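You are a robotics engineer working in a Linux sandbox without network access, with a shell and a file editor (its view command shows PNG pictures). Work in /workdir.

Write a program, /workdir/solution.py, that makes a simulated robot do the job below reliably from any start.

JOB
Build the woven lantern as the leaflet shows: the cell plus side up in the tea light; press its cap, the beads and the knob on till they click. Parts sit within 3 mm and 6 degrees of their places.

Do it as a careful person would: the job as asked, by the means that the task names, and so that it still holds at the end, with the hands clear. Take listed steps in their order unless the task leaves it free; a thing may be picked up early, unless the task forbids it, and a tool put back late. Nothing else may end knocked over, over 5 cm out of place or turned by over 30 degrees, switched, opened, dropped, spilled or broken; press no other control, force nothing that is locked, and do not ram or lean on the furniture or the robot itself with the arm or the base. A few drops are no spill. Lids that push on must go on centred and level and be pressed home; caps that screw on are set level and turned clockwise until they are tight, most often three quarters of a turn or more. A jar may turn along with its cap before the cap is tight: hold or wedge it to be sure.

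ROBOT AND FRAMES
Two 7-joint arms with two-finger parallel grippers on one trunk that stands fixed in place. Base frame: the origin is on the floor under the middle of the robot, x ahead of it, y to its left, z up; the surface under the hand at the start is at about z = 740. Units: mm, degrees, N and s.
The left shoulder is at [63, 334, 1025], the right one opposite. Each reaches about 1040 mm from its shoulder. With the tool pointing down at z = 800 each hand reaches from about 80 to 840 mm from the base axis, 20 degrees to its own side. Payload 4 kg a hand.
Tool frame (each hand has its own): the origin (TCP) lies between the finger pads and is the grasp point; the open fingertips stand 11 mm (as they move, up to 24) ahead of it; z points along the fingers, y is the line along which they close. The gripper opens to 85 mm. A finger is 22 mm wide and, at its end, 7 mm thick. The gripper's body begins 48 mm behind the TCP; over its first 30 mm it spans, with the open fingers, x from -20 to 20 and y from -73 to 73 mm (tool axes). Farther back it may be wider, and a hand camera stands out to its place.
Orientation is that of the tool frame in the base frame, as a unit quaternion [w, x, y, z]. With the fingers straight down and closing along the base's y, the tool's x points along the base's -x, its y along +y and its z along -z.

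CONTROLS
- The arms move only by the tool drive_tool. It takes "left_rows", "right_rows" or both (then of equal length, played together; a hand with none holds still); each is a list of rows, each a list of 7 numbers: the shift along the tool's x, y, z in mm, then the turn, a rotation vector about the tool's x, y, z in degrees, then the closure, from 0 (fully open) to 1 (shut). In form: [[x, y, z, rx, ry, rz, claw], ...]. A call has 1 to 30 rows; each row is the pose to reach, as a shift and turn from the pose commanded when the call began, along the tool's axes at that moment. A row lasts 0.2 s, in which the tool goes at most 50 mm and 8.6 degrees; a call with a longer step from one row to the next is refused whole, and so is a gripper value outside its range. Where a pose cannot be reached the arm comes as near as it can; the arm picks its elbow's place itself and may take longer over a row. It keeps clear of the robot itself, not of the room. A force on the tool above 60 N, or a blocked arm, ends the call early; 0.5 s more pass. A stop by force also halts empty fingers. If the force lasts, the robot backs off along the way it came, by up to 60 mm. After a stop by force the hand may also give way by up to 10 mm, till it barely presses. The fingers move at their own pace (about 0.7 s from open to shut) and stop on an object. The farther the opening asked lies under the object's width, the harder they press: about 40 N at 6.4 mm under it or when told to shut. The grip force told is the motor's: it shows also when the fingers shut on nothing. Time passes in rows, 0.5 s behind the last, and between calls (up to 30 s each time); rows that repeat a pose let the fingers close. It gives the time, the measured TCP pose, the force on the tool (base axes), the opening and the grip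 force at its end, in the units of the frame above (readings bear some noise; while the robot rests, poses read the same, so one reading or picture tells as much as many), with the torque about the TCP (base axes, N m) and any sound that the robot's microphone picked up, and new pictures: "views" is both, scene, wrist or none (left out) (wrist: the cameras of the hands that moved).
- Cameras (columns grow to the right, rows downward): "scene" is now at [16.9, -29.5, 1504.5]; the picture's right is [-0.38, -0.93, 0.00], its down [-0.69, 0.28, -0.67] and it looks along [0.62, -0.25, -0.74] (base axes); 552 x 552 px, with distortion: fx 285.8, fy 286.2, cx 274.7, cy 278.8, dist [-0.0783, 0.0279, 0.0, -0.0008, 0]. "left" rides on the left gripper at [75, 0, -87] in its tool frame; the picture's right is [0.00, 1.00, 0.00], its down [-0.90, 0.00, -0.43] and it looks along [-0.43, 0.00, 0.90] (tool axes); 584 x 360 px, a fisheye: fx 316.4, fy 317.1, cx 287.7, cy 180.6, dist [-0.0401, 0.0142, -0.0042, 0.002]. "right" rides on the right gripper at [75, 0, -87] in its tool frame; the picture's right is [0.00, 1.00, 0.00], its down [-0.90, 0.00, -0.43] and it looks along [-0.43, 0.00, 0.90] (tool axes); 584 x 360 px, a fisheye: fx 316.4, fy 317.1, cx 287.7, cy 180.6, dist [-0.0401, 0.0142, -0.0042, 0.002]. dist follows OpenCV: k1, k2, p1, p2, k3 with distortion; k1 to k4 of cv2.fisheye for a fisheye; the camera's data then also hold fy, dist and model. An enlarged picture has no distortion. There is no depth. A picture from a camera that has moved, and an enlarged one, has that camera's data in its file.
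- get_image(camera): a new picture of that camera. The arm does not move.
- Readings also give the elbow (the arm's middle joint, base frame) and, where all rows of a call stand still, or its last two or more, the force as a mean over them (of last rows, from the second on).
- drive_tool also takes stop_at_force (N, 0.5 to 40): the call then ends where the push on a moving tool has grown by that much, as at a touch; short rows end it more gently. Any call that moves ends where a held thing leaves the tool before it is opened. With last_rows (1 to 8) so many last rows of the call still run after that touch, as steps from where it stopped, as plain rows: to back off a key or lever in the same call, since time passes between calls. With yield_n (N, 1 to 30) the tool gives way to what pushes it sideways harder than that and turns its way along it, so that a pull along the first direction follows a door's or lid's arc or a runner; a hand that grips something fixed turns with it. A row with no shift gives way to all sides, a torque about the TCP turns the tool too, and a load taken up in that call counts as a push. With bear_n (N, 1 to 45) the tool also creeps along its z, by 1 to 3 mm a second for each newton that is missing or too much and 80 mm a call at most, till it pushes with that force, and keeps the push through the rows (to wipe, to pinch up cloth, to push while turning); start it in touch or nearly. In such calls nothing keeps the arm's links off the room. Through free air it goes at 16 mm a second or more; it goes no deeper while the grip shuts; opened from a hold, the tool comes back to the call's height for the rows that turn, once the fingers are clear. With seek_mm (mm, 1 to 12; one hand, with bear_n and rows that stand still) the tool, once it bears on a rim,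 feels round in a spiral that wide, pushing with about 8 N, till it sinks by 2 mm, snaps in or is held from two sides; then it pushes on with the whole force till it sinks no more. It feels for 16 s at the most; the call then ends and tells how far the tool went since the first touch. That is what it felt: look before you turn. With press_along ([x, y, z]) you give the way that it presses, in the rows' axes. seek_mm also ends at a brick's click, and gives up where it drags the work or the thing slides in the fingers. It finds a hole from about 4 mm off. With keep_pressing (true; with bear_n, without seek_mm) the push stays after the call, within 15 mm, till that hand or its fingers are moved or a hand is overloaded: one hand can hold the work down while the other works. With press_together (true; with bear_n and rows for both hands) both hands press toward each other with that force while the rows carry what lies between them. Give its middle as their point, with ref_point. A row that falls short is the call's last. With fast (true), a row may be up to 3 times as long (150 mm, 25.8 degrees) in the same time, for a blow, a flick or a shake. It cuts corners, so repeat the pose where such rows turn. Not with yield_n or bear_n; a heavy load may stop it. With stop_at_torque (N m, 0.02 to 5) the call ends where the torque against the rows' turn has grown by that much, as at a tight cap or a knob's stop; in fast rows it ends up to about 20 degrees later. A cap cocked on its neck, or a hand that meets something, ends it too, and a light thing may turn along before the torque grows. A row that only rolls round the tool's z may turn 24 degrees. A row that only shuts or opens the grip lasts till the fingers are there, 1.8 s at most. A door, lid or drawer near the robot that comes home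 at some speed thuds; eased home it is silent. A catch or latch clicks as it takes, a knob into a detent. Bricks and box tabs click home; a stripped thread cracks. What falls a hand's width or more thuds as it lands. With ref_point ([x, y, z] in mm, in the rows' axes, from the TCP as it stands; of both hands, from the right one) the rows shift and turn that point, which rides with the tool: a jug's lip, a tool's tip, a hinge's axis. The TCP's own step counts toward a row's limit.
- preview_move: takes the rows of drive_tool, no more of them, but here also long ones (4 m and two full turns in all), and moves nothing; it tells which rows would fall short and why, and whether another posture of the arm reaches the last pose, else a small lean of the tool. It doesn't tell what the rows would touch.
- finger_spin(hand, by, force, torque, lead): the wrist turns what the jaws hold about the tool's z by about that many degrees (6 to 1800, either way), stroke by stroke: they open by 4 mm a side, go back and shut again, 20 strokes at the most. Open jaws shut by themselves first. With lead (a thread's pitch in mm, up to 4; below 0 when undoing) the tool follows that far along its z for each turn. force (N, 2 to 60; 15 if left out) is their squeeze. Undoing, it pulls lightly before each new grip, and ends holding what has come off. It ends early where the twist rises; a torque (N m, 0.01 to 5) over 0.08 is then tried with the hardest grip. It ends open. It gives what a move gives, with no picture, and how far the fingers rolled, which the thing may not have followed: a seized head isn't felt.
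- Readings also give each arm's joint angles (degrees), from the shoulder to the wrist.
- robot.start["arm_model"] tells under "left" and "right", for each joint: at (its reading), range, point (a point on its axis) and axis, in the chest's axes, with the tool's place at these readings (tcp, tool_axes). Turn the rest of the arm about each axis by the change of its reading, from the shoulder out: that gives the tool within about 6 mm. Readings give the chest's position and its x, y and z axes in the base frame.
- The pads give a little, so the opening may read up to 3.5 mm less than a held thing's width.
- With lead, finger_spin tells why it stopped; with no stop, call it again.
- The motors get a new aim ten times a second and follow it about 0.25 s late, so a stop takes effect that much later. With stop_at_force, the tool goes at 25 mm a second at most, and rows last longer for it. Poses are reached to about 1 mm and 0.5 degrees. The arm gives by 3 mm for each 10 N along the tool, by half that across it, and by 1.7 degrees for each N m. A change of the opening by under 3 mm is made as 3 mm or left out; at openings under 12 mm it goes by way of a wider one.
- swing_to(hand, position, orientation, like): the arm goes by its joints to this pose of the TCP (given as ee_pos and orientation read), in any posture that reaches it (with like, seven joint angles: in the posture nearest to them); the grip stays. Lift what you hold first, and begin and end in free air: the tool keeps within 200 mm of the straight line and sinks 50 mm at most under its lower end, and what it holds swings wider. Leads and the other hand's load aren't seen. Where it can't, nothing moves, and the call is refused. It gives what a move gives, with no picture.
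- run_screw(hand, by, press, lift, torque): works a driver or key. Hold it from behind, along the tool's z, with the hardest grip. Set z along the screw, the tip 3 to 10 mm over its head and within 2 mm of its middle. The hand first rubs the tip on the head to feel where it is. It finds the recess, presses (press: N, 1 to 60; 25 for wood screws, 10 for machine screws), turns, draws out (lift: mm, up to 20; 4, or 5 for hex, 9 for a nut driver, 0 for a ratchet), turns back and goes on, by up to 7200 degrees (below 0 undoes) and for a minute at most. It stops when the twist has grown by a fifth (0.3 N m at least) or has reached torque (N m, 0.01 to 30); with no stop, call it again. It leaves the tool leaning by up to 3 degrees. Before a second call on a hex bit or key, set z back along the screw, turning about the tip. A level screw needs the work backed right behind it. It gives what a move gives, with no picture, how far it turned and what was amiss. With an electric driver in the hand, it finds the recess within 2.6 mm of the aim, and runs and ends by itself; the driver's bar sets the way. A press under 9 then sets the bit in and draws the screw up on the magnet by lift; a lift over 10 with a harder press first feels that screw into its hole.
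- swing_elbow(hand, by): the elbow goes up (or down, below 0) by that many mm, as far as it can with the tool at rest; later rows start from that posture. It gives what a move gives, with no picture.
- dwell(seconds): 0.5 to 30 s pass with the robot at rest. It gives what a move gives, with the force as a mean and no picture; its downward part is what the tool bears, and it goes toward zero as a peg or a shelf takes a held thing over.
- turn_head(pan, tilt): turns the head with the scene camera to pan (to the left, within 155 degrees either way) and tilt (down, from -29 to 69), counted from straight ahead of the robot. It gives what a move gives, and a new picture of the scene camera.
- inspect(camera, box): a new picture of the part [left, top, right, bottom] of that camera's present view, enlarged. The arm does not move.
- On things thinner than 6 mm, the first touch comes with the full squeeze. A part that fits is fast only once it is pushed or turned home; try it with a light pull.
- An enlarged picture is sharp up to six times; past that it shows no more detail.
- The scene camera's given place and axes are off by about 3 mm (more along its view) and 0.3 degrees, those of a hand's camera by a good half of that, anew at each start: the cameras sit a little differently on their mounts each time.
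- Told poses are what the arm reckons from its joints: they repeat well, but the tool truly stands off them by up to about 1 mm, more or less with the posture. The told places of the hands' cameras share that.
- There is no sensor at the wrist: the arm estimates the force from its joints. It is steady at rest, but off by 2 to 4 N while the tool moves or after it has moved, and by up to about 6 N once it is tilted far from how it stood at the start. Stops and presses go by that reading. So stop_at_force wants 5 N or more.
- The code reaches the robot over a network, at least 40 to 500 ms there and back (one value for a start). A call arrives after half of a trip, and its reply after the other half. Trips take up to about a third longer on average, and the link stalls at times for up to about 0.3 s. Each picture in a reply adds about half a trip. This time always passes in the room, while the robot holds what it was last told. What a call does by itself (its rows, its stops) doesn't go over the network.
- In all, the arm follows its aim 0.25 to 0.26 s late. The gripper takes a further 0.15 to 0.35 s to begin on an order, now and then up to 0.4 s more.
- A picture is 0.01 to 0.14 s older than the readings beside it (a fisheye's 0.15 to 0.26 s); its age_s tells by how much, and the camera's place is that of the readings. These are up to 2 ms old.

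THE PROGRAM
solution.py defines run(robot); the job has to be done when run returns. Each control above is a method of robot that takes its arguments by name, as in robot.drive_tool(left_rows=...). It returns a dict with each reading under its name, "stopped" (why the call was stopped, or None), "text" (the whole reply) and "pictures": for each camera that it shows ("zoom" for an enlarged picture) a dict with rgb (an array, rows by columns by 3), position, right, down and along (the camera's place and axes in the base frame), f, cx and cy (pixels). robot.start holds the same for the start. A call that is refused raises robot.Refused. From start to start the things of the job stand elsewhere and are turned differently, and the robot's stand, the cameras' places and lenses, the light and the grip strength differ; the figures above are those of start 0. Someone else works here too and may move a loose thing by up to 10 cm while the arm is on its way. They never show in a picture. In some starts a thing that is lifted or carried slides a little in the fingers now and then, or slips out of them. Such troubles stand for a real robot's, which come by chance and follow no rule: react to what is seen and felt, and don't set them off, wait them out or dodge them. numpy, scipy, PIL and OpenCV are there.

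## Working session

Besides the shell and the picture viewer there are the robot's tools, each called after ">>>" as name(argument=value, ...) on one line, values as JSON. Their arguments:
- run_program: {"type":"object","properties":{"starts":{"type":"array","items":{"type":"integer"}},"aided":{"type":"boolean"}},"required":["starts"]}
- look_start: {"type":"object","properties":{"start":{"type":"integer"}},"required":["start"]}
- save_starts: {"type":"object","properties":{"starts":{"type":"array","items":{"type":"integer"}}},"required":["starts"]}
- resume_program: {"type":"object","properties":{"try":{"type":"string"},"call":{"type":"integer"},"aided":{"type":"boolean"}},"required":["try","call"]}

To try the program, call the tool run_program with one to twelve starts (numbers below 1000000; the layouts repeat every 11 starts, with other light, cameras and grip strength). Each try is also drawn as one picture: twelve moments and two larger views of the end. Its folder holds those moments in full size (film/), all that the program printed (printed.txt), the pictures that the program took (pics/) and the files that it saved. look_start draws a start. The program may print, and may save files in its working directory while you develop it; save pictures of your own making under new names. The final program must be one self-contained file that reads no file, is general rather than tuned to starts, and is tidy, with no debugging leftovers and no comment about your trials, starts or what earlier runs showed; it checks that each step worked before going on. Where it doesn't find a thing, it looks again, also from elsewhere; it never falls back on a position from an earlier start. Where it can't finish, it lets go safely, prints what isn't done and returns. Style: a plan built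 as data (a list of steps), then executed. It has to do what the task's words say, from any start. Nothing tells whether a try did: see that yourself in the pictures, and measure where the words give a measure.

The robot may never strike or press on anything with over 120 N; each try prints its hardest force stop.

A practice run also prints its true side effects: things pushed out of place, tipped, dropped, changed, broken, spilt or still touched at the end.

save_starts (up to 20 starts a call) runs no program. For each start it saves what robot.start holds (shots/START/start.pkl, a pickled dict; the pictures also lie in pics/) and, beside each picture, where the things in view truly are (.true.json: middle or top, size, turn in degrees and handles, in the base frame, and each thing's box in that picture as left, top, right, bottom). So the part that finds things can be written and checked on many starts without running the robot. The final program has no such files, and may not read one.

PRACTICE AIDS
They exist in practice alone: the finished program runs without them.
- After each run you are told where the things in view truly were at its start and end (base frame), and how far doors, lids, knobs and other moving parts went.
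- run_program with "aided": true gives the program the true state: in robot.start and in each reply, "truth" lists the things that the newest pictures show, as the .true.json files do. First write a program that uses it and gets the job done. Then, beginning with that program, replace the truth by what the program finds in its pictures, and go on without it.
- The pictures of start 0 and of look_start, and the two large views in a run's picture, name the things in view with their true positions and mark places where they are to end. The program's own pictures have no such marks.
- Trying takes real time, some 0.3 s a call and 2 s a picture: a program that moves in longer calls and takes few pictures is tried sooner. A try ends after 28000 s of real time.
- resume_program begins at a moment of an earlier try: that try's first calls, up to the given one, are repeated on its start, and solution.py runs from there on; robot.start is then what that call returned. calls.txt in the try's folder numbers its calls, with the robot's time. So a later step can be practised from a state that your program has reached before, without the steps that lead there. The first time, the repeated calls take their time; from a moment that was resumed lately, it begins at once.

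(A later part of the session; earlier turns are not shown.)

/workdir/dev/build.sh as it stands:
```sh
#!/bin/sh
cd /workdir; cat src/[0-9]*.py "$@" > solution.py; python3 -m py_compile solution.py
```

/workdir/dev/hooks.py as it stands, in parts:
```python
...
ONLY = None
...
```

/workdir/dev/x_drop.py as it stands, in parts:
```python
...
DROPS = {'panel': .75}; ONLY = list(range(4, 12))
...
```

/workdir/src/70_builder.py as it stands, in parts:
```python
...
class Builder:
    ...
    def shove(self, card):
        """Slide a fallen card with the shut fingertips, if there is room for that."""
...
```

```bash
cd /workdir && cp dev/good_v3.py solution.py; for d in $(ls -dt runs/* | head -2); do echo $d; cut -c1-170 $d/log.txt | grep -E "^ +[0-9]" | head -12; tail -5 $d/moves.txt | cut -c1-170; done
```

```text
runs/054_start1
 347    0 STEP right panel
 347    0   hold [ 595.61 -630.86  762.7    73.11   62.25   62.13] yaw 96 tilt 0 roll -25 cost 182.3 w 55 [-33.  -0.  91.] in plane 15
 354  786    at [ 670.1 -592.7  862.4] 3.2 19.5 [-4.6  1.7  3.9] [([690.0, -639.0, 819.0], 27)]
 354  786   gripped 3.2 19.5 [-4.6  1.7  3.9] [ -0.65 -85.6  -56.35]
 356  794 GOT 2.5
 357  794    at [ 663.4 -594.  1011.8] 2.5 19.3 [0.5 1.6 0.4] [([687.0, -640.0, 970.0], 31)]
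 357  794 END done
 357  794 STOPPED Traceback (most recent call last):
351 r 9 [-0.12, 0.01, 30.02, -0.04, 0.08, 0.0, 0.35] {'stop_at_force': 8} [616.6, -599.1, 775.1] [0.5, 1.1, 1.4] 55.3 [-22.4, 49.4, 17.9, 93.8, -62.1, 32.0, 0.2]
352 r 3 [0.0, 0.0, -0.0, -0.0, -0.0, -0.0, 1.0] {} [617.7, -595.7, 778.8] [-3.1, 3.4, 7.1] 22.8 [-23.0, 48.8, 16.8, 94.5, -63.1, 31.4, 2.1]
353 r 25 [0.24, -86.85, -55.31, 0.07, -0.05, 0.13, 1.0] {'stop_at_force': 20} [670.1, -592.7, 862.4] [-4.6, 1.7, 3.9] 3.2 [-14.6, 46.6, 27.4, 80.8, -50.4, 45.8, -20.9]
355 r 30 [0.85, -49.33, -126.01, 0.0, 0.0, 0.0, 1.0] {'stop_at_force': 24} [663.3, -594.1, 996.4] [0.1, 1.2, 1.4] 2.5 [-13.0, 37.8, 32.6, 71.8, -41.5, 60.8, -31.7]
356 r 4 [0.09, -6.17, -13.13, 0.0, 0.0, 0.0, 1.0] {'stop_at_force': 24} [663.4, -594.0, 1011.8] [0.5, 1.6, 0.4] 2.5 [-13.0, 37.1, 32.9, 70.0, -40.7, 62.9, -33.0]
runs/053_start1
 304    0 STEP right panel
 304    0   hold [ 573.31 -636.82  763.1    69.38   69.59   68.92] yaw 90 tilt 0 roll -35 cost 203.3 w 35 [-33.   0.  91.] in plane 0
 312  683    at [ 621.8 -603.9  853.3] 2.5 19.1 [-0.7  1.6  1.1] [([654.0, -639.0, 808.0], 35)]
 312  683   gripped 2.5 19.1 [-0.7  1.6  1.1] [  0.39 -78.39 -40.38]
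 314  691 GOT 2.5
 315  691    at [ 609.7 -603.2 1004.2] 2.5 19.0 [0.1 1.3 0.4] [([642.0, -638.0, 958.0], 35)]
 315  691 END done
 315  691 STOPPED Traceback (most recent call last):
309 r 9 [-0.14, -0.19, 30.05, 0.12, -0.0, -0.11, 0.59] {'stop_at_force': 8} [580.4, -603.8, 775.6] [-1.6, 0.2, 1.6] 35.5 [-37.9, 46.5, 0.8, 108.5, -99.9, 21.3, 43.4]
310 r 3 [0.0, 0.0, -0.0, 0.0, 0.0, 0.0, 1.0] {} [581.8, -604.3, 781.4] [-3.9, 2.2, 7.0] 20.3 [-38.3, 46.1, 0.9, 108.9, -101.4, 22.4, 45.6]
311 r 21 [0.02, -78.44, -40.75, -0.06, -0.08, -0.02, 1.0] {'stop_at_force': 20} [621.8, -603.9, 853.3] [-0.7, 1.6, 1.1] 2.5 [-29.4, 39.8, 9.1, 100.4, -70.0, 26.4, 6.3]
313 r 30 [0.61, -67.28, -118.06, 0.0, 0.0, 0.0, 1.0] {'stop_at_force': 24} [609.8, -603.3, 988.8] [0.0, -0.3, 1.9] 2.5 [-21.5, 27.5, 21.8, 93.9, -49.5, 41.9, -18.4]
314 r 4 [0.06, -8.41, -12.13, 0.0, -0.0, -0.0, 1.0] {'stop_at_force': 24} [609.7, -603.2, 1004.2] [0.1, 1.3, 0.4] 2.5 [-20.9, 26.5, 22.8, 92.4, -47.7, 43.8, -20.7]
```

```bash
cd /workdir && grep "STEP.*arch" runs/049_*/log.txt; cat > dev/x_r.py <<'EOF'
RESUME = ('/workdir/runs/049_start200', 17); ONLY = [17, 18]; DROPS = {'arch': 1}; SEED = 1
EOF
cat > dev/sum.sh <<'EOF'
#!/bin/bash
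cd /workdir; cp dev/good.py solution.py; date; for d in $(ls -dt runs/* | head -${1:-1} | sort); do echo == $d; grep -E "DROP|TRUE|TROUBLE|STOPPED|STEP|shove[d ] |shove \[|no hold|Error|rest |hold.*cost ([3-9][0-9]|[0-9]{3})${2:+|$2}" $d/log.txt | sed -E 's/array//g; s/hold \[[^]]*\]/hold/; s/  +/ /g' | cut -c1-130; done
EOF
chmod +x dev/sum.sh; cp dev/good_v3.py dev/good.py; dev/build.sh dev/hooks.py dev/x_drop.py dev/x_r.py
```

```text
runs/049_start200/log.txt: 445  716 STEP red arch
runs/049_start200/log.txt: 472  754 STEP blue arch
runs/049_start201/log.txt: 476  759 STEP red arch
runs/049_start201/log.txt: 505  800 STEP blue arch
runs/049_start203/log.txt: 444  742 STEP red arch
runs/049_start203/log.txt: 470  780 STEP blue arch
```

```bash
cd /workdir && cat > dev/x_r.py <<'EOF'
RESUME = ('/workdir/runs/049_start200', 17); ONLY = [17, 18]; DROPS = {'arch': 1}; SEED = int.from_bytes(_os.urandom(2), 'big')
EOF
dev/build.sh dev/hooks.py dev/x_drop.py dev/x_r.py
```

```text
(no output)
```

>>> resume_program(try="049_start200", call=445, aided=true)

```text
start 200: the program ran to its end; ended at 1310 s after 265 calls; force stops 0; side effects: none; picture: runs/055_start200/film.png
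truly, at the start (base frame, mm): tea light body middle [484.0, -157.0, 747.0], turned 40.0 degrees; coin cell middle [520.0, -227.0, 756.0], turned -90.0 degrees; paper shade middle [426.0, -375.0, 775.0], turned 24.0 degrees; grooved post middle [718.0, -141.0, 812.0], turned -90.0 degrees; grooved post middle [772.0, -141.0, 812.0], turned -90.0 degrees; grooved post middle [718.0, -195.0, 812.0], turned -90.0 degrees; grooved post middle [772.0, -195.0, 812.0], turned -90.0 degrees; red woven panel middle [616.0, -627.0, 795.0], turned -90.0 degrees; blue woven panel middle [662.0, -628.0, 795.0], turned -90.0 degrees; red woven panel middle [754.0, -627.0, 795.0], turned -90.0 degrees; blue woven panel middle [708.0, -627.0, 795.0], turned -90.0 degrees; top frame middle [777.0, -398.0, 744.0], turned -87.0 degrees; red card arch middle [525.0, -627.0, 774.0], turned -90.0 degrees; blue card arch middle [571.0, -627.0, 778.0], turned -90.0 degrees; flame cap middle [642.0, -211.0, 755.0], turned 73.0 degrees; gold bead middle [466.0, -277.0, 749.0], turned -25.0 degrees
truly, at the end (base frame, mm): tea light body middle [625.0, -418.0, 773.0], turned 43.0 degrees; coin cell middle [626.0, -418.0, 778.0], turned -89.0 degrees; paper shade middle [626.0, -418.0, 801.0], turned 39.0 degrees; grooved post middle [580.0, -464.0, 820.0], turned -90.0 degrees; grooved post middle [580.0, -372.0, 820.0], turned 180.0 degrees; grooved post middle [672.0, -464.0, 820.0], turned -90.0 degrees; grooved post middle [672.0, -372.0, 820.0], turned -90.0 degrees; red woven panel middle [672.0, -418.0, 816.0], turned -91.0 degrees; blue woven panel middle [626.0, -463.0, 816.0], turned 0.0 degrees; red woven panel middle [580.0, -418.0, 816.0], turned -90.0 degrees; blue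 woven panel middle [626.0, -372.0, 816.0], turned 0.0 degrees; top frame middle [626.0, -418.0, 872.0], turned -90.0 degrees; red card arch middle [626.0, -418.0, 898.0], turned 0.0 degrees; blue card arch middle [347.0, -497.0, 741.0], turned -120.0 degrees; flame cap middle [625.0, -418.0, 790.0], turned 102.0 degrees; gold bead middle [672.0, -464.0, 885.0], turned -24.0 degrees
red arch: the arch has slipped out of the fingers
blue arch: the arch has slipped out of the fingers
blue arch: the fingers have missed the arch
blue arch: the arch has slipped out of the fingers
blue arch: the fingers have missed the arch
Stopped: enough
Not done: blue arch, knob
```

>>> resume_program(try="049_start200", call=445, aided=true)

```text
start 200: the program ran to its end; ended at 1329 s after 282 calls; force stops 0; side effects: none; picture: runs/056_start200/film.png
truly, at the start (base frame, mm): tea light body middle [484.0, -157.0, 747.0], turned 40.0 degrees; coin cell middle [520.0, -227.0, 756.0], turned -90.0 degrees; paper shade middle [426.0, -375.0, 775.0], turned 24.0 degrees; grooved post middle [718.0, -141.0, 812.0], turned -90.0 degrees; grooved post middle [772.0, -141.0, 812.0], turned -90.0 degrees; grooved post middle [718.0, -195.0, 812.0], turned -90.0 degrees; grooved post middle [772.0, -195.0, 812.0], turned -90.0 degrees; red woven panel middle [616.0, -627.0, 795.0], turned -90.0 degrees; blue woven panel middle [662.0, -628.0, 795.0], turned -90.0 degrees; red woven panel middle [754.0, -627.0, 795.0], turned -90.0 degrees; blue woven panel middle [708.0, -627.0, 795.0], turned -90.0 degrees; top frame middle [777.0, -398.0, 744.0], turned -87.0 degrees; red card arch middle [525.0, -627.0, 774.0], turned -90.0 degrees; blue card arch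 middle [571.0, -627.0, 778.0], turned -90.0 degrees; flame cap middle [642.0, -211.0, 755.0], turned 73.0 degrees; gold bead middle [466.0, -277.0, 749.0], turned -25.0 degrees
truly, at the end (base frame, mm): paper shade middle [626.0, -418.0, 801.0], turned 39.0 degrees; grooved post middle [580.0, -464.0, 820.0], turned -90.0 degrees; grooved post middle [580.0, -372.0, 820.0], turned 180.0 degrees; grooved post middle [672.0, -372.0, 820.0], turned -90.0 degrees; red woven panel middle [672.0, -418.0, 816.0], turned -90.0 degrees; blue woven panel middle [625.0, -463.0, 816.0], turned 0.0 degrees; red woven panel middle [580.0, -418.0, 816.0], turned -90.0 degrees; blue woven panel middle [625.0, -372.0, 816.0], turned 0.0 degrees; top frame middle [625.0, -418.0, 872.0], turned -90.0 degrees; red card arch middle [625.0, -417.0, 898.0], turned 0.0 degrees; blue card arch middle [380.0, -560.0, 741.0], turned 14.0 degrees; flame cap middle [625.0, -418.0, 790.0], turned 102.0 degrees; gold bead middle [671.0, -464.0, 885.0], turned -24.0 degrees; gold bead middle [580.0, -464.0, 885.0], turned 76.0 degrees; gold bead middle [672.0, -372.0, 885.0], turned 25.0 degrees; gold bead middle [580.0, -372.0, 885.0], turned 77.0 degrees
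red arch: the arch has slipped out of the fingers
blue arch: the arch has slipped out of the fingers
blue arch: the arch has slipped out of the fingers
blue arch: the arch has slipped out of the fingers
blue arch: the arch has slipped out of the fingers
blue arch: the fingers have missed the arch
Stopped: enough
Not done: blue arch, knob
```

>>> resume_program(try="049_start200", call=445, aided=true)

```text
start 200: the program ran to its end; ended at 1458 s after 324 calls; force stops 0; side effects: none; picture: runs/057_start200/film.png
truly, at the start (base frame, mm): tea light body middle [484.0, -157.0, 747.0], turned 40.0 degrees; coin cell middle [520.0, -227.0, 756.0], turned -90.0 degrees; paper shade middle [426.0, -375.0, 775.0], turned 24.0 degrees; grooved post middle [718.0, -141.0, 812.0], turned -90.0 degrees; grooved post middle [772.0, -141.0, 812.0], turned -90.0 degrees; grooved post middle [718.0, -195.0, 812.0], turned -90.0 degrees; grooved post middle [772.0, -195.0, 812.0], turned -90.0 degrees; red woven panel middle [616.0, -627.0, 795.0], turned -90.0 degrees; blue woven panel middle [662.0, -628.0, 795.0], turned -90.0 degrees; red woven panel middle [754.0, -627.0, 795.0], turned -90.0 degrees; blue woven panel middle [708.0, -627.0, 795.0], turned -90.0 degrees; top frame middle [777.0, -398.0, 744.0], turned -87.0 degrees; red card arch middle [525.0, -627.0, 774.0], turned -90.0 degrees; blue card arch middle [571.0, -627.0, 778.0], turned -90.0 degrees; flame cap middle [642.0, -211.0, 755.0], turned 73.0 degrees; gold bead middle [466.0, -277.0, 749.0], turned -25.0 degrees
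truly, at the end (base frame, mm): paper shade middle [626.0, -418.0, 801.0], turned 39.0 degrees; grooved post middle [580.0, -464.0, 820.0], turned -90.0 degrees; grooved post middle [580.0, -372.0, 820.0], turned 180.0 degrees; grooved post middle [672.0, -372.0, 820.0], turned -90.0 degrees; red woven panel middle [672.0, -418.0, 816.0], turned -91.0 degrees; blue woven panel middle [626.0, -463.0, 816.0], turned 0.0 degrees; red woven panel middle [580.0, -418.0, 816.0], turned -90.0 degrees; blue woven panel middle [626.0, -372.0, 816.0], turned 0.0 degrees; top frame middle [626.0, -418.0, 872.0], turned -90.0 degrees; red card arch middle [627.0, -418.0, 898.0], turned 0.0 degrees; blue card arch middle [367.0, -268.0, 741.0], turned 157.0 degrees; flame cap middle [625.0, -418.0, 790.0], turned 102.0 degrees; gold bead middle [672.0, -464.0, 885.0], turned -24.0 degrees; gold bead middle [580.0, -464.0, 885.0], turned 75.0 degrees; gold bead middle [672.0, -372.0, 885.0], turned 25.0 degrees; gold bead middle [580.0, -372.0, 885.0], turned 77.0 degrees
red arch: the arch has slipped out of the fingers
blue arch: the arch has slipped out of the fingers
blue arch: the fingers have missed the arch
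blue arch: the fingers have missed the arch
blue arch: the fingers have missed the arch
Stopped: enough
Not done: blue arch, knob
```

```bash
cd /workdir && dev/sum.sh 3 gripped
```

```text
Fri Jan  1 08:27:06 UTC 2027
== runs/055_start200
 445 0 STEP red arch
 453 732 gripped 2.8 30.4 [-0.1 -0.2 2.1] [ 0.07 0.18 -0.06]
 454 733 DROP [-5. -1. 15.]
 456 738 TROUBLE the arch has slipped out of the fingers
 497 820 TRUE [([520.0, -629.0, 791.0], 0)] FOUND [(([ 520., -629., 795.]), 0)] cpu 35
 505 847 gripped 2.8 30.6 [ 0.5 -0.1 0. ] [-0.43 0.21 -0.32]
 522 870 STEP blue arch
 530 884 gripped 2.8 31.6 [ 0.3 -0.2 1.9] [-0.25 0.32 -0.25]
 531 886 DROP [-0. 0. 21.]
 533 891 TROUBLE the arch has slipped out of the fingers
 573 970 TRUE [([606.0, -630.0, 763.0], 90)] FOUND [(([ 605., -630., 763.]), 90)] cpu 35
 573 970 hold yaw 165 tilt -5 roll 0 cost 114.9 w 27 [-43. -10. 10.] in plane 85
 580 1002 gripped 0.0 26.5 [ 1. -0.5 4. ] [ 0.57 0.29 -1.68]
 582 1005 TROUBLE the fingers have missed the arch
 611 1055 TRUE [([611.0, -618.0, 763.0], 90)] FOUND [(([ 611., -618., 763.]), 90)] cpu 21
 611 1055 hold yaw 167 tilt -5 roll -0 cost 113.8 w 27 [-43. -10. 9.] in plane 85
 618 1085 gripped 14.8 35.8 [-0.4 -0.5 -0.9] [0.22 0.13 0.83]
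 620 1094 rest [ 335.2 -319.8 743.43 -25.86 107.71 -119.01] yaw 100 tilt -0 cost 11.0 lean 85
 656 1158 TRUE [([348.0, -344.0, 741.0], 90)] FOUND [(([ 348., -344., 741.]), 90)] cpu 23
 656 1158 hold yaw 146 tilt -5 roll -0 cost 104.0 w 27 [ 39. -10. 20.] in plane 86
 663 1196 gripped 13.6 35.8 [-0.2 -1.1 2. ] [ 1.06 -0.36 0.21]
 665 1206 rest [ 323.85 -480.3 744.12 -47.64 87.26 -91.71] yaw 180 tilt -0 cost 13.7 lean 86
 670 1219 TROUBLE the arch has slipped out of the fingers
 699 1268 TRUE [([346.0, -491.0, 741.0], 90)] FOUND [(([ 346., -491., 742.]), 90)] cpu 23
 699 1268 hold yaw 166 tilt -5 roll 0 cost 103.7 w 27 [-43. 10. 10.] in plane 85
 706 1301 gripped 0.0 26.3 [ 0. -0.2 4.8] [ 0.26 0.01 -0.83]
 708 1305 TROUBLE the fingers have missed the arch
 708 1305 STOPPED Traceback (most recent call last):
== runs/056_start200
 445 0 STEP red arch
 454 733 gripped 2.8 30.8 [-2.4 0.7 0.5] [0.06 0.16 0.2 ]
 455 734 DROP [-5. 1. 51.]
 457 739 TROUBLE the arch has slipped out of the fingers
 488 791 TRUE [([522.0, -626.0, 791.0], 1), ([521.0, -626.0, 791.0], 0)] FOUND [(([ 522., -627., 794.]), 0)] cpu 18
 498 822 gripped 2.8 31.5 [ 0.4 -0.2 0.8] [ 0.03 0.34 -0.04]
 530 864 STEP blue arch
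 538 878 gripped 2.8 31.2 [-0.9 -1.6 1.7] [-0.25 0.13 -0.13]
 539 880 DROP [ 1. -0. 20.]
 541 884 TROUBLE the arch has slipped out of the fingers
 580 960 TRUE [([536.0, -631.0, 763.0], 90)] FOUND [(([ 537., -631., 763.]), 90)] cpu 33
 580 960 hold yaw 195 tilt -5 roll 0 cost 115.2 w 27 [-42. 10. 11.] in plane 95
 587 993 gripped 13.6 36.0 [-0.3 0.6 2.5] [ 0.47 0.59 -0.49]
 589 1002 rest [ 344. -368.82 743.64 6.81 117.88 132.75] yaw 100 tilt -12 cost 13.4 lean 83
 592 1010 TROUBLE the arch has slipped out of the fingers
 632 1087 TRUE [([231.0, -330.0, 741.0], 90)] FOUND [(([ 231., -330., 742.]), 89)] cpu 35
 632 1087 hold yaw 187 tilt -10 roll 0 cost 107.4 w 27 [36. 11. 26.] in plane 98
 639 1120 gripped 14.0 35.4 [ 0.4 -0.6 0.4] [ 0.27 -0.29 1.04]
 641 1130 rest [ 375.09 -589.07 744.28 -2.79 120.73 130.54] yaw 60 tilt -15 cost 12.9 lean 86
 645 1141 TROUBLE the arch has slipped out of the fingers
 677 1196 TRUE [([370.0, -561.0, 741.0], 90)] FOUND [(([ 371., -562., 742.]), 90)] cpu 23
 677 1196 hold yaw 126 tilt -5 roll -0 cost 104.6 w 27 [ 38. -10. 23.] in plane 94
 684 1232 gripped 15.2 35.9 [0.3 0.8 1.6] [ 0.14 -0.7 0.59]
 686 1234 TROUBLE the arch has slipped out of the fingers
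 716 1284 TRUE [([372.0, -566.0, 741.0], 90)] FOUND [(([ 373., -566., 742.]), 90)] cpu 23
 716 1284 hold yaw 119 tilt 5 roll -0 cost 104.5 w 27 [-43. 10. 11.] in plane 85
 723 1320 gripped 0.0 26.2 [ 0. -0.3 5.4] [ 0.75 0.05 -0.84]
 725 1324 TROUBLE the fingers have missed the arch
 725 1324 STOPPED Traceback (most recent call last):
== runs/057_start200
 445 0 STEP red arch
 453 732 gripped 2.8 30.9 [-0.2 -0.6 2.2] [ 0.37 0.03 -0.48]
 454 733 DROP [-5. -0. 48.]
 456 738 TROUBLE the arch has slipped out of the fingers
 497 819 TRUE [([521.0, -627.0, 791.0], 0)] FOUND [(([ 521., -627., 795.]), 0)] cpu 35
 505 847 gripped 2.8 31.1 [0.3 0.3 0.5] [-0.37 0.14 0.3 ]
 522 870 STEP blue arch
 530 884 gripped 2.8 30.8 [ 0.2 -0.2 1.1] [-0.02 0.07 0.05]
 531 886 DROP [ 2. 2. 27.]
 533 891 TROUBLE the arch has slipped out of the fingers
 573 970 TRUE [([611.0, -629.0, 763.0], 90)] FOUND [(([ 611., -630., 763.]), 89)] cpu 35
 573 970 hold yaw 165 tilt -5 roll -0 cost 115.4 w 27 [-43. -10. 11.] in plane 85
 580 1002 gripped 0.0 25.8 [-0.1 0.4 3.1] [ 0.74 0.35 -1.66]
 582 1006 TROUBLE the fingers have missed the arch
 611 1055 TRUE [([618.0, -616.0, 763.0], 90)] FOUND [(([ 619., -616., 763.]), 90)] cpu 21
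 611 1055 hold yaw 169 tilt -5 roll -0 cost 114.9 w 27 [-42. -10. 12.] in plane 86
 618 1085 gripped 0.0 26.5 [0.8 1. 4. ] [ 0.24 0.84 -1.56]
 620 1088 TROUBLE the fingers have missed the arch
 686 1246 TRUE [([627.0, -578.0, 763.0], 73)] FOUND [] cpu 71
 715 1306 TRUE [([627.0, -578.0, 763.0], 73)] FOUND [(([ 626., -576., 764.]), 75)] cpu 22
 715 1306 hold yaw 33 tilt -0 roll -20 cost 154.5 w 27 [42. -6. 13.] in plane 79
 720 1338 gripped 0.0 28.2 [-0.4 -2.2 0.8] [-0.23 -0.37 0.01]
 722 1342 TROUBLE the fingers have missed the arch
 751 1393 TRUE [([638.0, -586.0, 763.0], 90)] FOUND [(([ 634., -577., 763.]), 90)] cpu 22
 751 1393 hold yaw 226 tilt 5 roll -0 cost 116.5 w 27 [ 43. -10. 11.] in plane 94
 758 1425 gripped 14.4 35.8 [ 2.5 -0.8 3. ] [-0.07 1.38 -0.72]
 760 1435 rest [ 377.56 -247.66 743.94 -7.68 -117.52 132.81] yaw 100 tilt 12 cost 13.4 lean 83
 767 1452 STOPPED Traceback (most recent call last):
```

```bash
cd /workdir && ls && ls src dev && wc -l src/* solution.py && cat dev/final.sh dev/sum.sh dev/build.sh
```

```text
__pycache__
dev
pics
runs
shots
solution.py
src
start0
dev:
build.sh
core.py
ed.py
final.sh
good.py
good_v1.py
good_v2.py
good_v3.py
hooks.py
lg.sh
lib0.py
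mkcases.py
mont.py
near.sh
off.py
quals.py
rec.sh
seg.sh
sum.sh
t_arch.py
t_ball.py
t_ev.py
t_ex.py
t_find.py
t_hold.py
t_light.py
t_locate.py
t_scoop.py
t_survey.py
tries.py
undef.py
x_drop.py
x_press.py
x_r.py
x_raise.py
x_seek.py
x_settle.py
x_shade.py
x_slip.py
x_survey.py
x_wedge.py
x_wiggle.py

src:
00_header.py
10_geometry.py
20_shapes.py
25_parts.py
30_vision.py
40_hand.py
50_survey.py
60_kinds.py
62_strays.py
65_bench.py
70_builder.py
     8 src/00_header.py
    89 src/10_geometry.py
   136 src/20_shapes.py
   107 src/25_parts.py
   174 src/30_vision.py
   242 src/40_hand.py
   178 src/50_survey.py
   140 src/60_kinds.py
   226 src/62_strays.py
   339 src/65_bench.py
   585 src/70_builder.py
  2035 solution.py
  4259 total
#!/bin/sh
cd /workdir; cat src/[0-9]*.py | grep -v '#DEV$' | python3 -c "
import sys,re
s=sys.stdin.read()
s=re.sub(r'\n+(# -{20,})',r'\n\n\n\1',s)
sys.stdout.write(s)" > solution.py; python3 -m py_compile solution.py
#!/bin/bash
cd /workdir; cp dev/good.py solution.py; date; for d in $(ls -dt runs/* | head -${1:-1} | sort); do echo == $d; grep -E "DROP|TRUE|TROUBLE|STOPPED|STEP|shove[d ] |shove \[|no hold|Error|rest |hold.*cost ([3-9][0-9]|[0-9]{3})${2:+|$2}" $d/log.txt | sed -E 's/array//g; s/hold \[[^]]*\]/hold/; s/  +/ /g' | cut -c1-130; done
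#!/bin/sh
cd /workdir; cat src/[0-9]*.py "$@" > solution.py; python3 -m py_compile solution.py
```

```bash
cd /workdir && cat src/00_header.py src/10_geometry.py src/20_shapes.py src/25_parts.py src/30_vision.py
```

```text
"""Builds the woven lantern.

PLAN lists the leaflet's steps. For each of them the right hand finds the part in its camera's pictures, picks it up,
measures how it sits in the fingers, lowers it into its seat by feel, presses it until it clicks if it is one that
does, and looks whether it sits right. The left hand only lends its camera for a second view. A part that has been
moved or has fallen is searched for, stood up if need be, and fitted anew.
"""

from dataclasses import dataclass, replace
from functools import cached_property, lru_cache
from itertools import product

import cv2
import numpy as np
from scipy.ndimage import gaussian_filter, map_coordinates
from scipy.optimize import least_squares
from scipy.spatial import ConvexHull
from scipy.spatial.transform import Rotation

RANDOM = np.random.default_rng(0)


class Trouble(Exception):
    """A step did not go as planned."""


class Missing(Trouble):
    """A part is nowhere to be had."""


# ---------------------------------------------------------------- poses (4 x 4, mm and degrees)

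def pose(position=(0, 0, 0), turn=(0, 0, 0)):
    """The pose with this position and this rotation vector."""
    T = np.eye(4)
    T[:3, :3] = Rotation.from_rotvec(np.array(turn, float), degrees=True).as_matrix()
    T[:3, 3] = position
    return T


def shift(x=0.0, y=0.0, z=0.0):
    return pose((x, y, z))


def turned(x=0.0, y=0.0, z=0.0):
    return pose(turn=(x, y, z))


def inv(T):
    return np.linalg.inv(T)


def apply(T, points):
    return np.asarray(points, float) @ T[:3, :3].T + T[:3, 3]


def turn_of(T):
    return Rotation.from_matrix(T[:3, :3]).as_rotvec(degrees=True)


def yaw_of(T):
    return float(np.degrees(np.arctan2(T[1, 0], T[0, 0])))


def lean_of(T):
    return float(np.degrees(np.arccos(np.clip(T[2, 2], -1, 1))))


def at(T, position):
    """T's orientation at another position."""
    T = T.copy()
    T[:3, 3] = position
    return T


def between(A, B, share):
    """The pose that lies this share of the way from A to B."""
    return at(A @ pose(turn=share * turn_of(inv(A) @ B)), A[:3, 3] + share * (B[:3, 3] - A[:3, 3]))


def norm(v):
    return np.linalg.norm(v, axis=-1)


def unit(v):
    v = np.asarray(v, float)
    return v / np.maximum(norm(v), 1e-9)[..., None]


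def ramp(value, none, full):
    return np.clip((value - none) / (full - none), 0, 1)


def wrap(angle, period=360.0):
    return (angle + period / 2) % period - period / 2


# ---------------------------------------------------------------- shapes

class Shape:
    """A thing as the cameras see it: its edges, and convex solids that hide what lies behind them."""

    def __init__(self):
        self.points, self.tangents = np.zeros((0, 3)), np.zeros((0, 3))
        self.corners = np.zeros((0, 3))
        self.hulls, self.solids, self.walls, self.balls = [], [], [], []

    def line(self, corners, step, closed=False):
        corners = np.array(corners, float)
        ends = np.roll(corners, -1, axis=0) if closed else corners[1:]
        for a, b in zip(corners, ends):
            count = max(1, int(round(norm(b - a) / step)))
            share = (np.arange(count)[:, None] + 0.75) / (count + 0.5)
            self.points = np.vstack([self.points, a + share * (b - a)])
            self.tangents = np.vstack([self.tangents, np.tile(unit(b - a), (count, 1))])
        return self

    def rectangle(self, x, y, z, half_x, half_y, step):
        return self.line([(x + i * half_x, y + j * half_y, z) for i, j in CORNERS], step, closed=True)

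    def circle(self, radius, z, count=48):
        rim = ring(count)
        self.points = np.vstack([self.points, radius * rim + (0, 0, z)])
        self.tangents = np.vstack([self.tangents, np.cross(UP, rim)])
        return self

    def solid(self, corners):
        self.corners = np.vstack([self.corners, corners])
        self.hulls.append(corners)
        self.solids.append(np.unique(ConvexHull(corners).equations.round(6), axis=0))
        return self

    def box(self, xs, ys, zs):
        return self.solid([(x, y, z) for x in xs for y in ys for z in zs])

    def outlines(self, radius, low, high, step):
        """The two lines where an upright cylinder turns away from the eye."""
        self.walls.append((radius, np.arange(low + step, high - step / 2, step)))
        return self

    def drum(self, radius, low, high):
        return self.solid(np.vstack([radius * ring(24) + (0, 0, z) for z in (low, high)]))

    def tube(self, inner, outer, low, high):
        for a, b in zip(ring(12), np.roll(ring(12), 1, axis=0)):
            self.solid([r * c + (0, 0, z) for r in (inner, outer) for c in (a, b) for z in (low, high)])
        return self

    def ball(self, profile):
        """A convex turned piece with this profile of (radius, z); only its outline counts as an edge."""
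        self.balls.append(np.vstack([radius * ring(36) + (0, 0, z) for radius, z in profile]))
        return self.solid(np.vstack([radius * ring(12) + (0, 0, z) for radius, z in profile]))

    def edges(self, eye):
        """Points and directions of the edges and outlines, for an eye in the shape's own frame."""
        points, tangents = [self.points], [self.tangents]
        for radius, heights in self.walls:
            if norm(eye[:2]) > 1.2 * radius:
                for side in (-1, 1):
                    angle = np.arctan2(eye[1], eye[0]) + side * np.arccos(radius / norm(eye[:2]))
                    points.append([(radius * np.cos(angle), radius * np.sin(angle), z) for z in heights])
                    tangents.append(np.tile(UP, (len(heights), 1)))
        for cloud in self.balls:
            sight = unit(cloud.mean(axis=0) - eye)
            across = unit(np.cross(sight, (0.01, 0.02, 1)))
            rays = (cloud - eye) @ np.column_stack([across, np.cross(sight, across), sight])
            rim = cloud[cv2.convexHull((1000 * rays[:, :2] / rays[:, 2:]).astype(np.float32), returnPoints=False)[:, 0]]
            lengths = np.cumsum(norm(np.cross(rim - np.roll(rim, 1, axis=0), sight)))
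            rim = np.column_stack([np.interp(np.arange(60) / 60, lengths / lengths[-1], v, period=1) for v in rim.T])
            points.append(rim)
            tangents.append(unit(np.roll(rim, 1, axis=0) - np.roll(rim, -1, axis=0)))
        return np.vstack(points), np.vstack(tangents)

    def hides(self, points, eye, margin):
        """Which points (in the shape's frame) its solids, grown by the margin, hide from the eye."""
        hidden = np.zeros(len(points), bool)
        for planes in self.solids:
            height = points @ planes[:, :3].T + planes[:, 3] - margin
            rate = (eye - points) @ planes[:, :3].T
            rate[np.abs(rate) < 1e-9] = 1e-9
            cut = -height / rate
            enter = np.where(rate < 0, cut, 0).max(axis=1).clip(0)
            leave = np.where(rate > 0, cut, 1).min(axis=1).clip(None, 1)
            hidden |= (enter < leave) & (leave < 1)
        return hidden

    @cached_property
    def middle(self):
        """About where its weight is centred; every shape here is balanced about its z axis."""
        cloud = RANDOM.uniform(self.corners.min(axis=0), self.corners.max(axis=0), (20000, 3))
        return cloud[self.distance(cloud) < 0].mean(axis=0) * UP

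    def distance(self, points):
        """About how far these points (in the shape's frame) lie outside it."""
        return np.min([(points @ planes[:, :3].T + planes[:, 3]).max(axis=1) for planes in self.solids], axis=0)


class Assembly:
    """Several things, given as (shape, pose), that are seen as one shape."""

    def __init__(self, things):
        self.things = things

    def edges(self, eye):
        found = [(T, *shape.edges(apply(inv(T), eye))) for shape, T in self.things]
        return (np.vstack([apply(T, points) for T, points, _ in found]),
                np.vstack([tangents @ T[:3, :3].T for T, _, tangents in found]))

    def hides(self, points, eye, margin):
        return np.any([shape.hides(apply(inv(T), points), apply(inv(T), eye), margin)
                       for shape, T in self.things], axis=0)


def clearance(points, things, most=15.0):
    """How far each point lies outside these things, given as (shape, pose); at most so far."""
    room = np.full(len(points), most)
    for shape, T in things:
        local = apply(inv(T), points)
        near = ((local > shape.corners.min(axis=0) - most) & (local < shape.corners.max(axis=0) + most)).all(axis=1)
        if near.any():
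            room[near] = np.minimum(room[near], shape.distance(local[near]))
    return room


def ring(count):
    angle = np.arange(count) * 2 * np.pi / count
    return np.column_stack([np.cos(angle), np.sin(angle), np.zeros(count)])


UP = np.array([0.0, 0.0, 1.0])
CORNERS = ((1, 1), (-1, 1), (-1, -1), (1, -1))


# ---------------------------------------------------------------- the parts of the kit (mm)

TABLE = 740.0
BASE_TOP = 26.0
POST_SPAN = 46.0
POST_HEIGHT = 102.0
FRAME_THICK = 8.0
ARCH_RADIUS = 51.0
PEDESTAL = 14.0
BEAD_PROFILE = np.array([(6.9, 0), (9, 2.8), (9.55, 5.5), (9.55, 9.7), (8.05, 13.8), (4.5, 16.5), (0, 17.2)])


def base_shape():
    """Origin: the middle of its top."""
    shape = Shape().rectangle(0, 0, 0, 58, 58, 6).circle(25.4, 7, 36).box((-58, 58), (-58, 58), (-16, 0))
    for i, j in CORNERS:
        shape.rectangle(i * POST_SPAN, j * POST_SPAN, 0, 5.1, 5.1, 1.7)
    return shape.tube(20.5, 25.4, 0, 7)


def jig_shape():
    """Origin: that of the base."""
    return Shape().box((-66, 66), (-66, 66), (-BASE_TOP, -7))


def body_shape():
    shape = Shape().drum(19, 0, 9).circle(19, 0).circle(19, 9).circle(16.5, 14).circle(5, 10.3, 30)
    return shape.tube(13.7, 16.5, 9, 14)


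def cell_shape():
    return Shape().drum(12.25, 0, 5).circle(12.25, 0.7, 24).circle(12.25, 5, 72)


def cap_shape():
    flame = np.vstack([r * ring(8) + (0, 0, z) for r, z in ((2, 11), (4.5, 18), (3.8, 24), (0.8, 31))])
    return Shape().drum(19.4, 0, 11).outlines(19.4, 0, 11, 2).circle(19.4, 0, 60).circle(19.4, 11, 60).solid(flame)


def shade_shape():
    return Shape().tube(26, 28.3, 0, 70).outlines(28.3, 0, 70, 4).circle(28.3, 0, 60).circle(28.3, 70, 60)


def post_shape():
    """Origin: where the tenon meets the shaft."""
    shape = Shape().drum(3, POST_HEIGHT, POST_HEIGHT + 18).outlines(3, POST_HEIGHT, POST_HEIGHT + 15, 1.5)
    shape.box((-3, 3), (-3, 3), (0, POST_HEIGHT)).box((-4.7, 4.7), (-4.7, 4.7), (-12, 0))
    for i, j in CORNERS:
        shape.box((1.8 * i, 7 * i), (1.8 * j, 7 * j), (0, POST_HEIGHT))
        shape.line([(6.85 * i, 6.85 * j, 1), (6.85 * i, 6.85 * j, POST_HEIGHT - 1)], 4)
        for x, y in ((1.9 * i, 6.9 * j), (6.9 * i, 1.9 * j)):
            shape.line([(x, y, 1), (x, y, POST_HEIGHT - 5)], 7)
        shape.line([(4.7 * i, 4.7 * j, -10.5), (4.7 * i, 4.7 * j, -1)], 1.5)
        shape.line([(2 * i, 6.9 * j, 0), (6.9 * i, 6.9 * j, 0), (6.9 * i, 2 * j, 0)], 1.6)
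        shape.rectangle(4.95 * i, 4.95 * j, POST_HEIGHT, 2, 2, 1.3)
    return shape


def panel_shape():
    """Origin: the middle of its lower edge, which runs along x."""
    half = [(39.2, 0), (42.4, 3.2), (42.4, 96.8), (39.2, 100)]
    outline = half + [(-x, z) for x, z in half[::-1]]
    shape = Shape().solid([(x, y, z) for x, z in outline for y in (-1.2, 1.2)])
    for y in (-1.2, 1.2):
        shape.line([(x, y, z) for x, z in outline], 3, closed=True)
    for x, z in outline:
        shape.line([(x, -0.8, z), (x, 0.8, z)], 0.4)
    return shape


def frame_shape():
    shape = Shape()
    for z in (0, FRAME_THICK):
        shape.rectangle(0, 0, z, 58, 58, 6).rectangle(0, 0, z, 31, 31, 6)
    for i, j in CORNERS:
        shape.rectangle(i * POST_SPAN, j * POST_SPAN, FRAME_THICK, 3.5, 3.5, 2.4)
    for s in (-1, 1):
        shape.box((-58, 58), (31 * s, 58 * s), (0, FRAME_THICK)).box((31 * s, 58 * s), (-58, 58), (0, FRAME_THICK))
        shape.rectangle(44 * s, 0, FRAME_THICK, 5.3, 1.9, 2.6).rectangle(0, 44 * s, FRAME_THICK, 1.9, 5.3, 2.6)
    return shape


def arch_shape():
    """Origin: the middle between its feet, which lie along x."""
    shape = Shape()
    bow = np.array([(np.cos(a), 0, np.sin(a)) for a in np.radians(np.arange(0, 181, 5))])
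    for y in (-1.5, 1.5):
        for radius in (ARCH_RADIUS - 14, ARCH_RADIUS):
            shape.line(radius * bow[:18] + (0, y, 0), 4).line(radius * bow[19:] + (0, y, 0), 4)
        for x in (-44, 44):
            shape.line([(x - 5, y, 0), (x - 5, y, -5), (x - 3.5, y, -7), (x + 3.5, y, -7), (x + 5, y, -5),
                        (x + 5, y, 0)], 2.5)
    shape.box((-49, -39), (-1.5, 1.5), (-7, 0)).box((39, 49), (-1.5, 1.5), (-7, 0))
    for k in range(0, 36, 3):
        shape.solid([r * c + (0, y, 0) for r in (ARCH_RADIUS - 13.6, ARCH_RADIUS) for y in (-1.5, 1.5)
                     for c in bow[max(k - 1, 0):k + 4]])
    return shape


def bead_shape(scale):
    """Origin: the middle of its flat side, which has the hole."""
    return Shape().ball(scale * BEAD_PROFILE).circle(3.2, 0, 24)


BASE, JIG = base_shape(), jig_shape()
POST_RACK = Shape().box((-46, 46), (-46, 46), (0, 18))
CARD_RACK = Shape().box((-61, 61), (-131, 131), (0, 21))
# ---------------------------------------------------------------- pictures and fitting

class View:
    """A picture with its camera. mount corrects the camera's told pose; fingers are shapes that block its view."""

    def __init__(self, picture, mount=np.eye(4), fingers=()):
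        self.fingers = list(fingers)
        self.rgb = np.ascontiguousarray(picture["rgb"], np.uint8)
        self.told = pose(picture["position"])
        axes = np.column_stack([picture["right"], picture["down"], picture["along"]])
        self.told[:3, :3] = Rotation.from_matrix(axes).as_matrix()
        self.camera = self.told @ mount
        self.focal = np.array([picture["f"], picture.get("fy") or picture["f"]])
        self.centre = np.array([picture["cx"], picture["cy"]])
        self.model, self.dist = picture.get("model"), picture.get("dist")
        self._slopes = {}

    @property
    def eye(self):
        return self.camera[:3, 3]

    def project(self, points):
        local = (np.asarray(points, float) - self.eye) @ self.camera[:3, :3]
        flat = local[..., :2] / np.maximum(local[..., 2:], 1e-3)
        if self.model:
            r, k = np.maximum(norm(flat)[..., None], 1e-9), self.dist
            if self.model == "fisheye":
                t = np.arctan(r)
                flat = flat * t * (1 + k[0] * t ** 2 + k[1] * t ** 4 + k[2] * t ** 6 + k[3] * t ** 8) / r
            else:
                flat = flat * (1 + k[0] * r ** 2 + k[1] * r ** 4)
        return flat * self.focal + self.centre

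    def contains(self, pixels, border=3):
        size = np.array(self.rgb.shape[1::-1])
        return ((pixels >= border) & (pixels <= size - 1 - border)).all(axis=-1)

    def slopes(self, pixels, blur, method=cv2.INTER_LINEAR):
        """The gradients of the three colours along columns and rows, scaled so that a step gives its height."""
        if blur not in self._slopes:
            tones = cv2.GaussianBlur(self.rgb.astype(np.float32), (0, 0), blur)
            gain = np.sqrt(2 * np.pi * (blur ** 2 + 1)) / 8 * 140 / (40 + tones.mean(axis=2, keepdims=True))
            self._slopes[blur] = [np.rint(16 * gain * cv2.Sobel(tones, cv2.CV_32F, *way)).astype(np.int16)
                                  for way in ((1, 0), (0, 1))]
        return [sample(slope, pixels, method) / 16 for slope in self._slopes[blur]]

    def normals(self, points, tangents):
        along = unit(self.project(points + 0.1 * tangents) - self.project(points))
        return np.column_stack([-along[:, 1], along[:, 0]])

    def edge_score(self, pixels, normals, blur):
        """How much the picture looks like an edge with these normals at these pixels, from 0 to 1."""
        gx, gy = self.slopes(pixels, blur)
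        nx, ny = normals[:, :1].astype(np.float32), normals[:, 1:].astype(np.float32)
        step = (norm(gx * nx + gy * ny) - 1.5 * norm(gy * nx - gx * ny)).clip(0)
        return step / (step + 30)

    def match(self, points, tangents, reach):
        """For each model edge point, the nearest clear edge along its normal: pixels, normals, weights."""
        pixels, normals = self.project(points), self.normals(points, tangents)
        along = np.column_stack([normals[:, 1], -normals[:, 0]])
        offsets = np.arange(-reach - 1, reach + 1.1, 0.5)
        profile = 0
        for aside in (-2, 0, 2):
            where = (pixels + aside * along)[:, None] + offsets[:, None] * normals[:, None]
            gx, gy = self.slopes(where, 1.0, cv2.INTER_CUBIC)
            profile = profile + (gx * normals[:, None, :1] + gy * normals[:, None, 1:]) / 3
        step = norm(profile)
        before, here, after = step[:, :-4], step[:, 2:-2], step[:, 4:]
        peak = (here >= step[:, 1:-3]) & (here > step[:, 3:-1]) & (here > 10)
        merit = peak * here / (here + 40) * np.exp(-0.5 * (offsets[2:-2] / (0.7 * reach)) ** 2)
        index = np.arange(len(points)), merit.argmax(axis=1)
        a, b, c = before[index], here[index], after[index]
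        found = offsets[2:-2][index[1]] + np.clip(0.5 * (c - a) / np.maximum(2 * b - a - c, 1e-6), -0.5, 0.5)
        return pixels + found[:, None] * normals, normals, (merit[index] > 0) * b / (b + 40)


def sample(image, pixels, method=cv2.INTER_LINEAR):
    pixels = np.clip(pixels, -1e4, 1e4).astype(np.float32)
    return cv2.remap(image, pixels[..., 0], pixels[..., 1], method).astype(np.float32, copy=False)


def visible_edges(shape, T, view, others=()):
    """The edge points and directions of a shape at T, in its own frame, that nothing hides in this view."""
    eye = apply(inv(T), view.eye)
    points, tangents = shape.edges(eye)
    world = apply(T, points)
    shown = view.contains(view.project(world)) & ~shape.hides(points, eye, -0.15)
    shown &= norm(np.cross(tangents, unit(eye - points))) > 0.12
    shown &= ~Assembly([*others, *view.fingers]).hides(world, view.eye, 0.3)
    return points[shown], tangents[shown]


def moved(T, change):
    return T @ pose(change[:3], change[3:])


def search_pose(shape, posed, spread, views, others):
    """The change of the guessed pose, within about twice the spread, that puts most edges on edges."""
    clouds, guess = [], posed(np.zeros(6))
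    for view in views:
        points, tangents = visible_edges(shape, guess, view, others)
        thin = slice(None, None, len(points) // 160 + 1)
        points, tangents = points[thin], tangents[thin]
        if len(points):
            pixels = view.project(apply(guess, points))
            rates = np.array([view.project(apply(posed(0.1 * axis), points)) - pixels
                              for axis in np.eye(6)]) / 0.1
            clouds.append((view, pixels, view.normals(apply(guess, points), tangents @ guess[:3, :3].T), rates))
    if not clouds:
        return np.zeros(6)
    gain = np.sqrt(np.mean(np.concatenate([norm(c[3]) ** 2 for c in clouds], axis=1), axis=1)) + 1e-6
    changes = RANDOM.uniform(-2, 2, (4000, 6)) * spread
    changes[:800] *= 0.4
    for blur, keep, copies in ((3.0, 60, 25), (2.0, 30, 30), (1.5, 15, 30), (1.0, 1, 0)):
        score = sum(view.edge_score(pixels + np.tensordot(changes, rates, 1), normals, blur).sum(axis=1)
                    for view, pixels, normals, rates in clouds)
        score *= 1 - 0.01 * ((changes / np.maximum(spread, 1e-6)) ** 2).sum(axis=1)
        best = changes[np.argsort(-score)[:keep]]
        scatter = RANDOM.normal(size=(keep * copies, 6)) * np.minimum(0.5 * spread, 0.8 * blur / gain)
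        changes = np.vstack([best, np.repeat(best, copies, axis=0) + scatter])
    return changes[0]


def misfit(view, points, match):
    """Weighted, softly limited distances in pixels of projected points from their matched edges."""
    pixels, normals, weights = match
    gap = ((view.project(points) - pixels) * normals).sum(axis=1)
    return weights * np.sign(gap) * np.sqrt(np.log1p(gap ** 2))


def agreement(view, points, tangents):
    """Which model edge points have an edge of the picture close by."""
    if not len(points):
        return np.zeros(0, bool)
    pixels, _, weights = view.match(points, tangents, 4)
    slack = np.maximum(1.2, 0.25 * view.focal[0] / norm(points - view.eye))
    return (weights > 0.25) & (norm(pixels - view.project(points)) < slack)


def fit(shape, guess, spread, views, others=(), pivot=None):
    """The pose of a shape near a guess, and the share of its edges that the pictures bear out.

    spread tells how unsure the guess is along and about the axes of the pivot (if none, the shape's own);
    others are the shapes that may hide it."""
    pivot = guess if pivot is None else pivot
    from_pivot = inv(pivot) @ guess

    def posed(values):
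        return moved(pivot, values) @ from_pivot

    spread = np.array(spread, float)
    free = spread > 0
    change = search_pose(shape, posed, spread, views, others)
    for reach in (6, 4, 3):
        T = posed(change)
        edges = [(view, *visible_edges(shape, T, view, others)) for view in views]
        edges = [edge for edge in edges if len(edge[1])]
        if sum(len(points) for _, points, _ in edges) < 12:
            return guess, 0.0
        matches = [view.match(apply(T, points), tangents @ T[:3, :3].T, reach) for view, points, tangents in edges]

        def residuals(values):
            change[free] = values
            U = posed(change)
            return np.concatenate([values / spread[free]] + [
                0.5 * misfit(view, apply(U, points), match) for (view, points, _), match in zip(edges, matches)])

        change[free] = least_squares(residuals, change[free], x_scale=spread[free], max_nfev=15).x
    T = posed(change)
    borne = [agreement(view, apply(T, points), tangents @ T[:3, :3].T) for view, points, tangents in edges]
    return T, float(np.concatenate(borne).mean())
```

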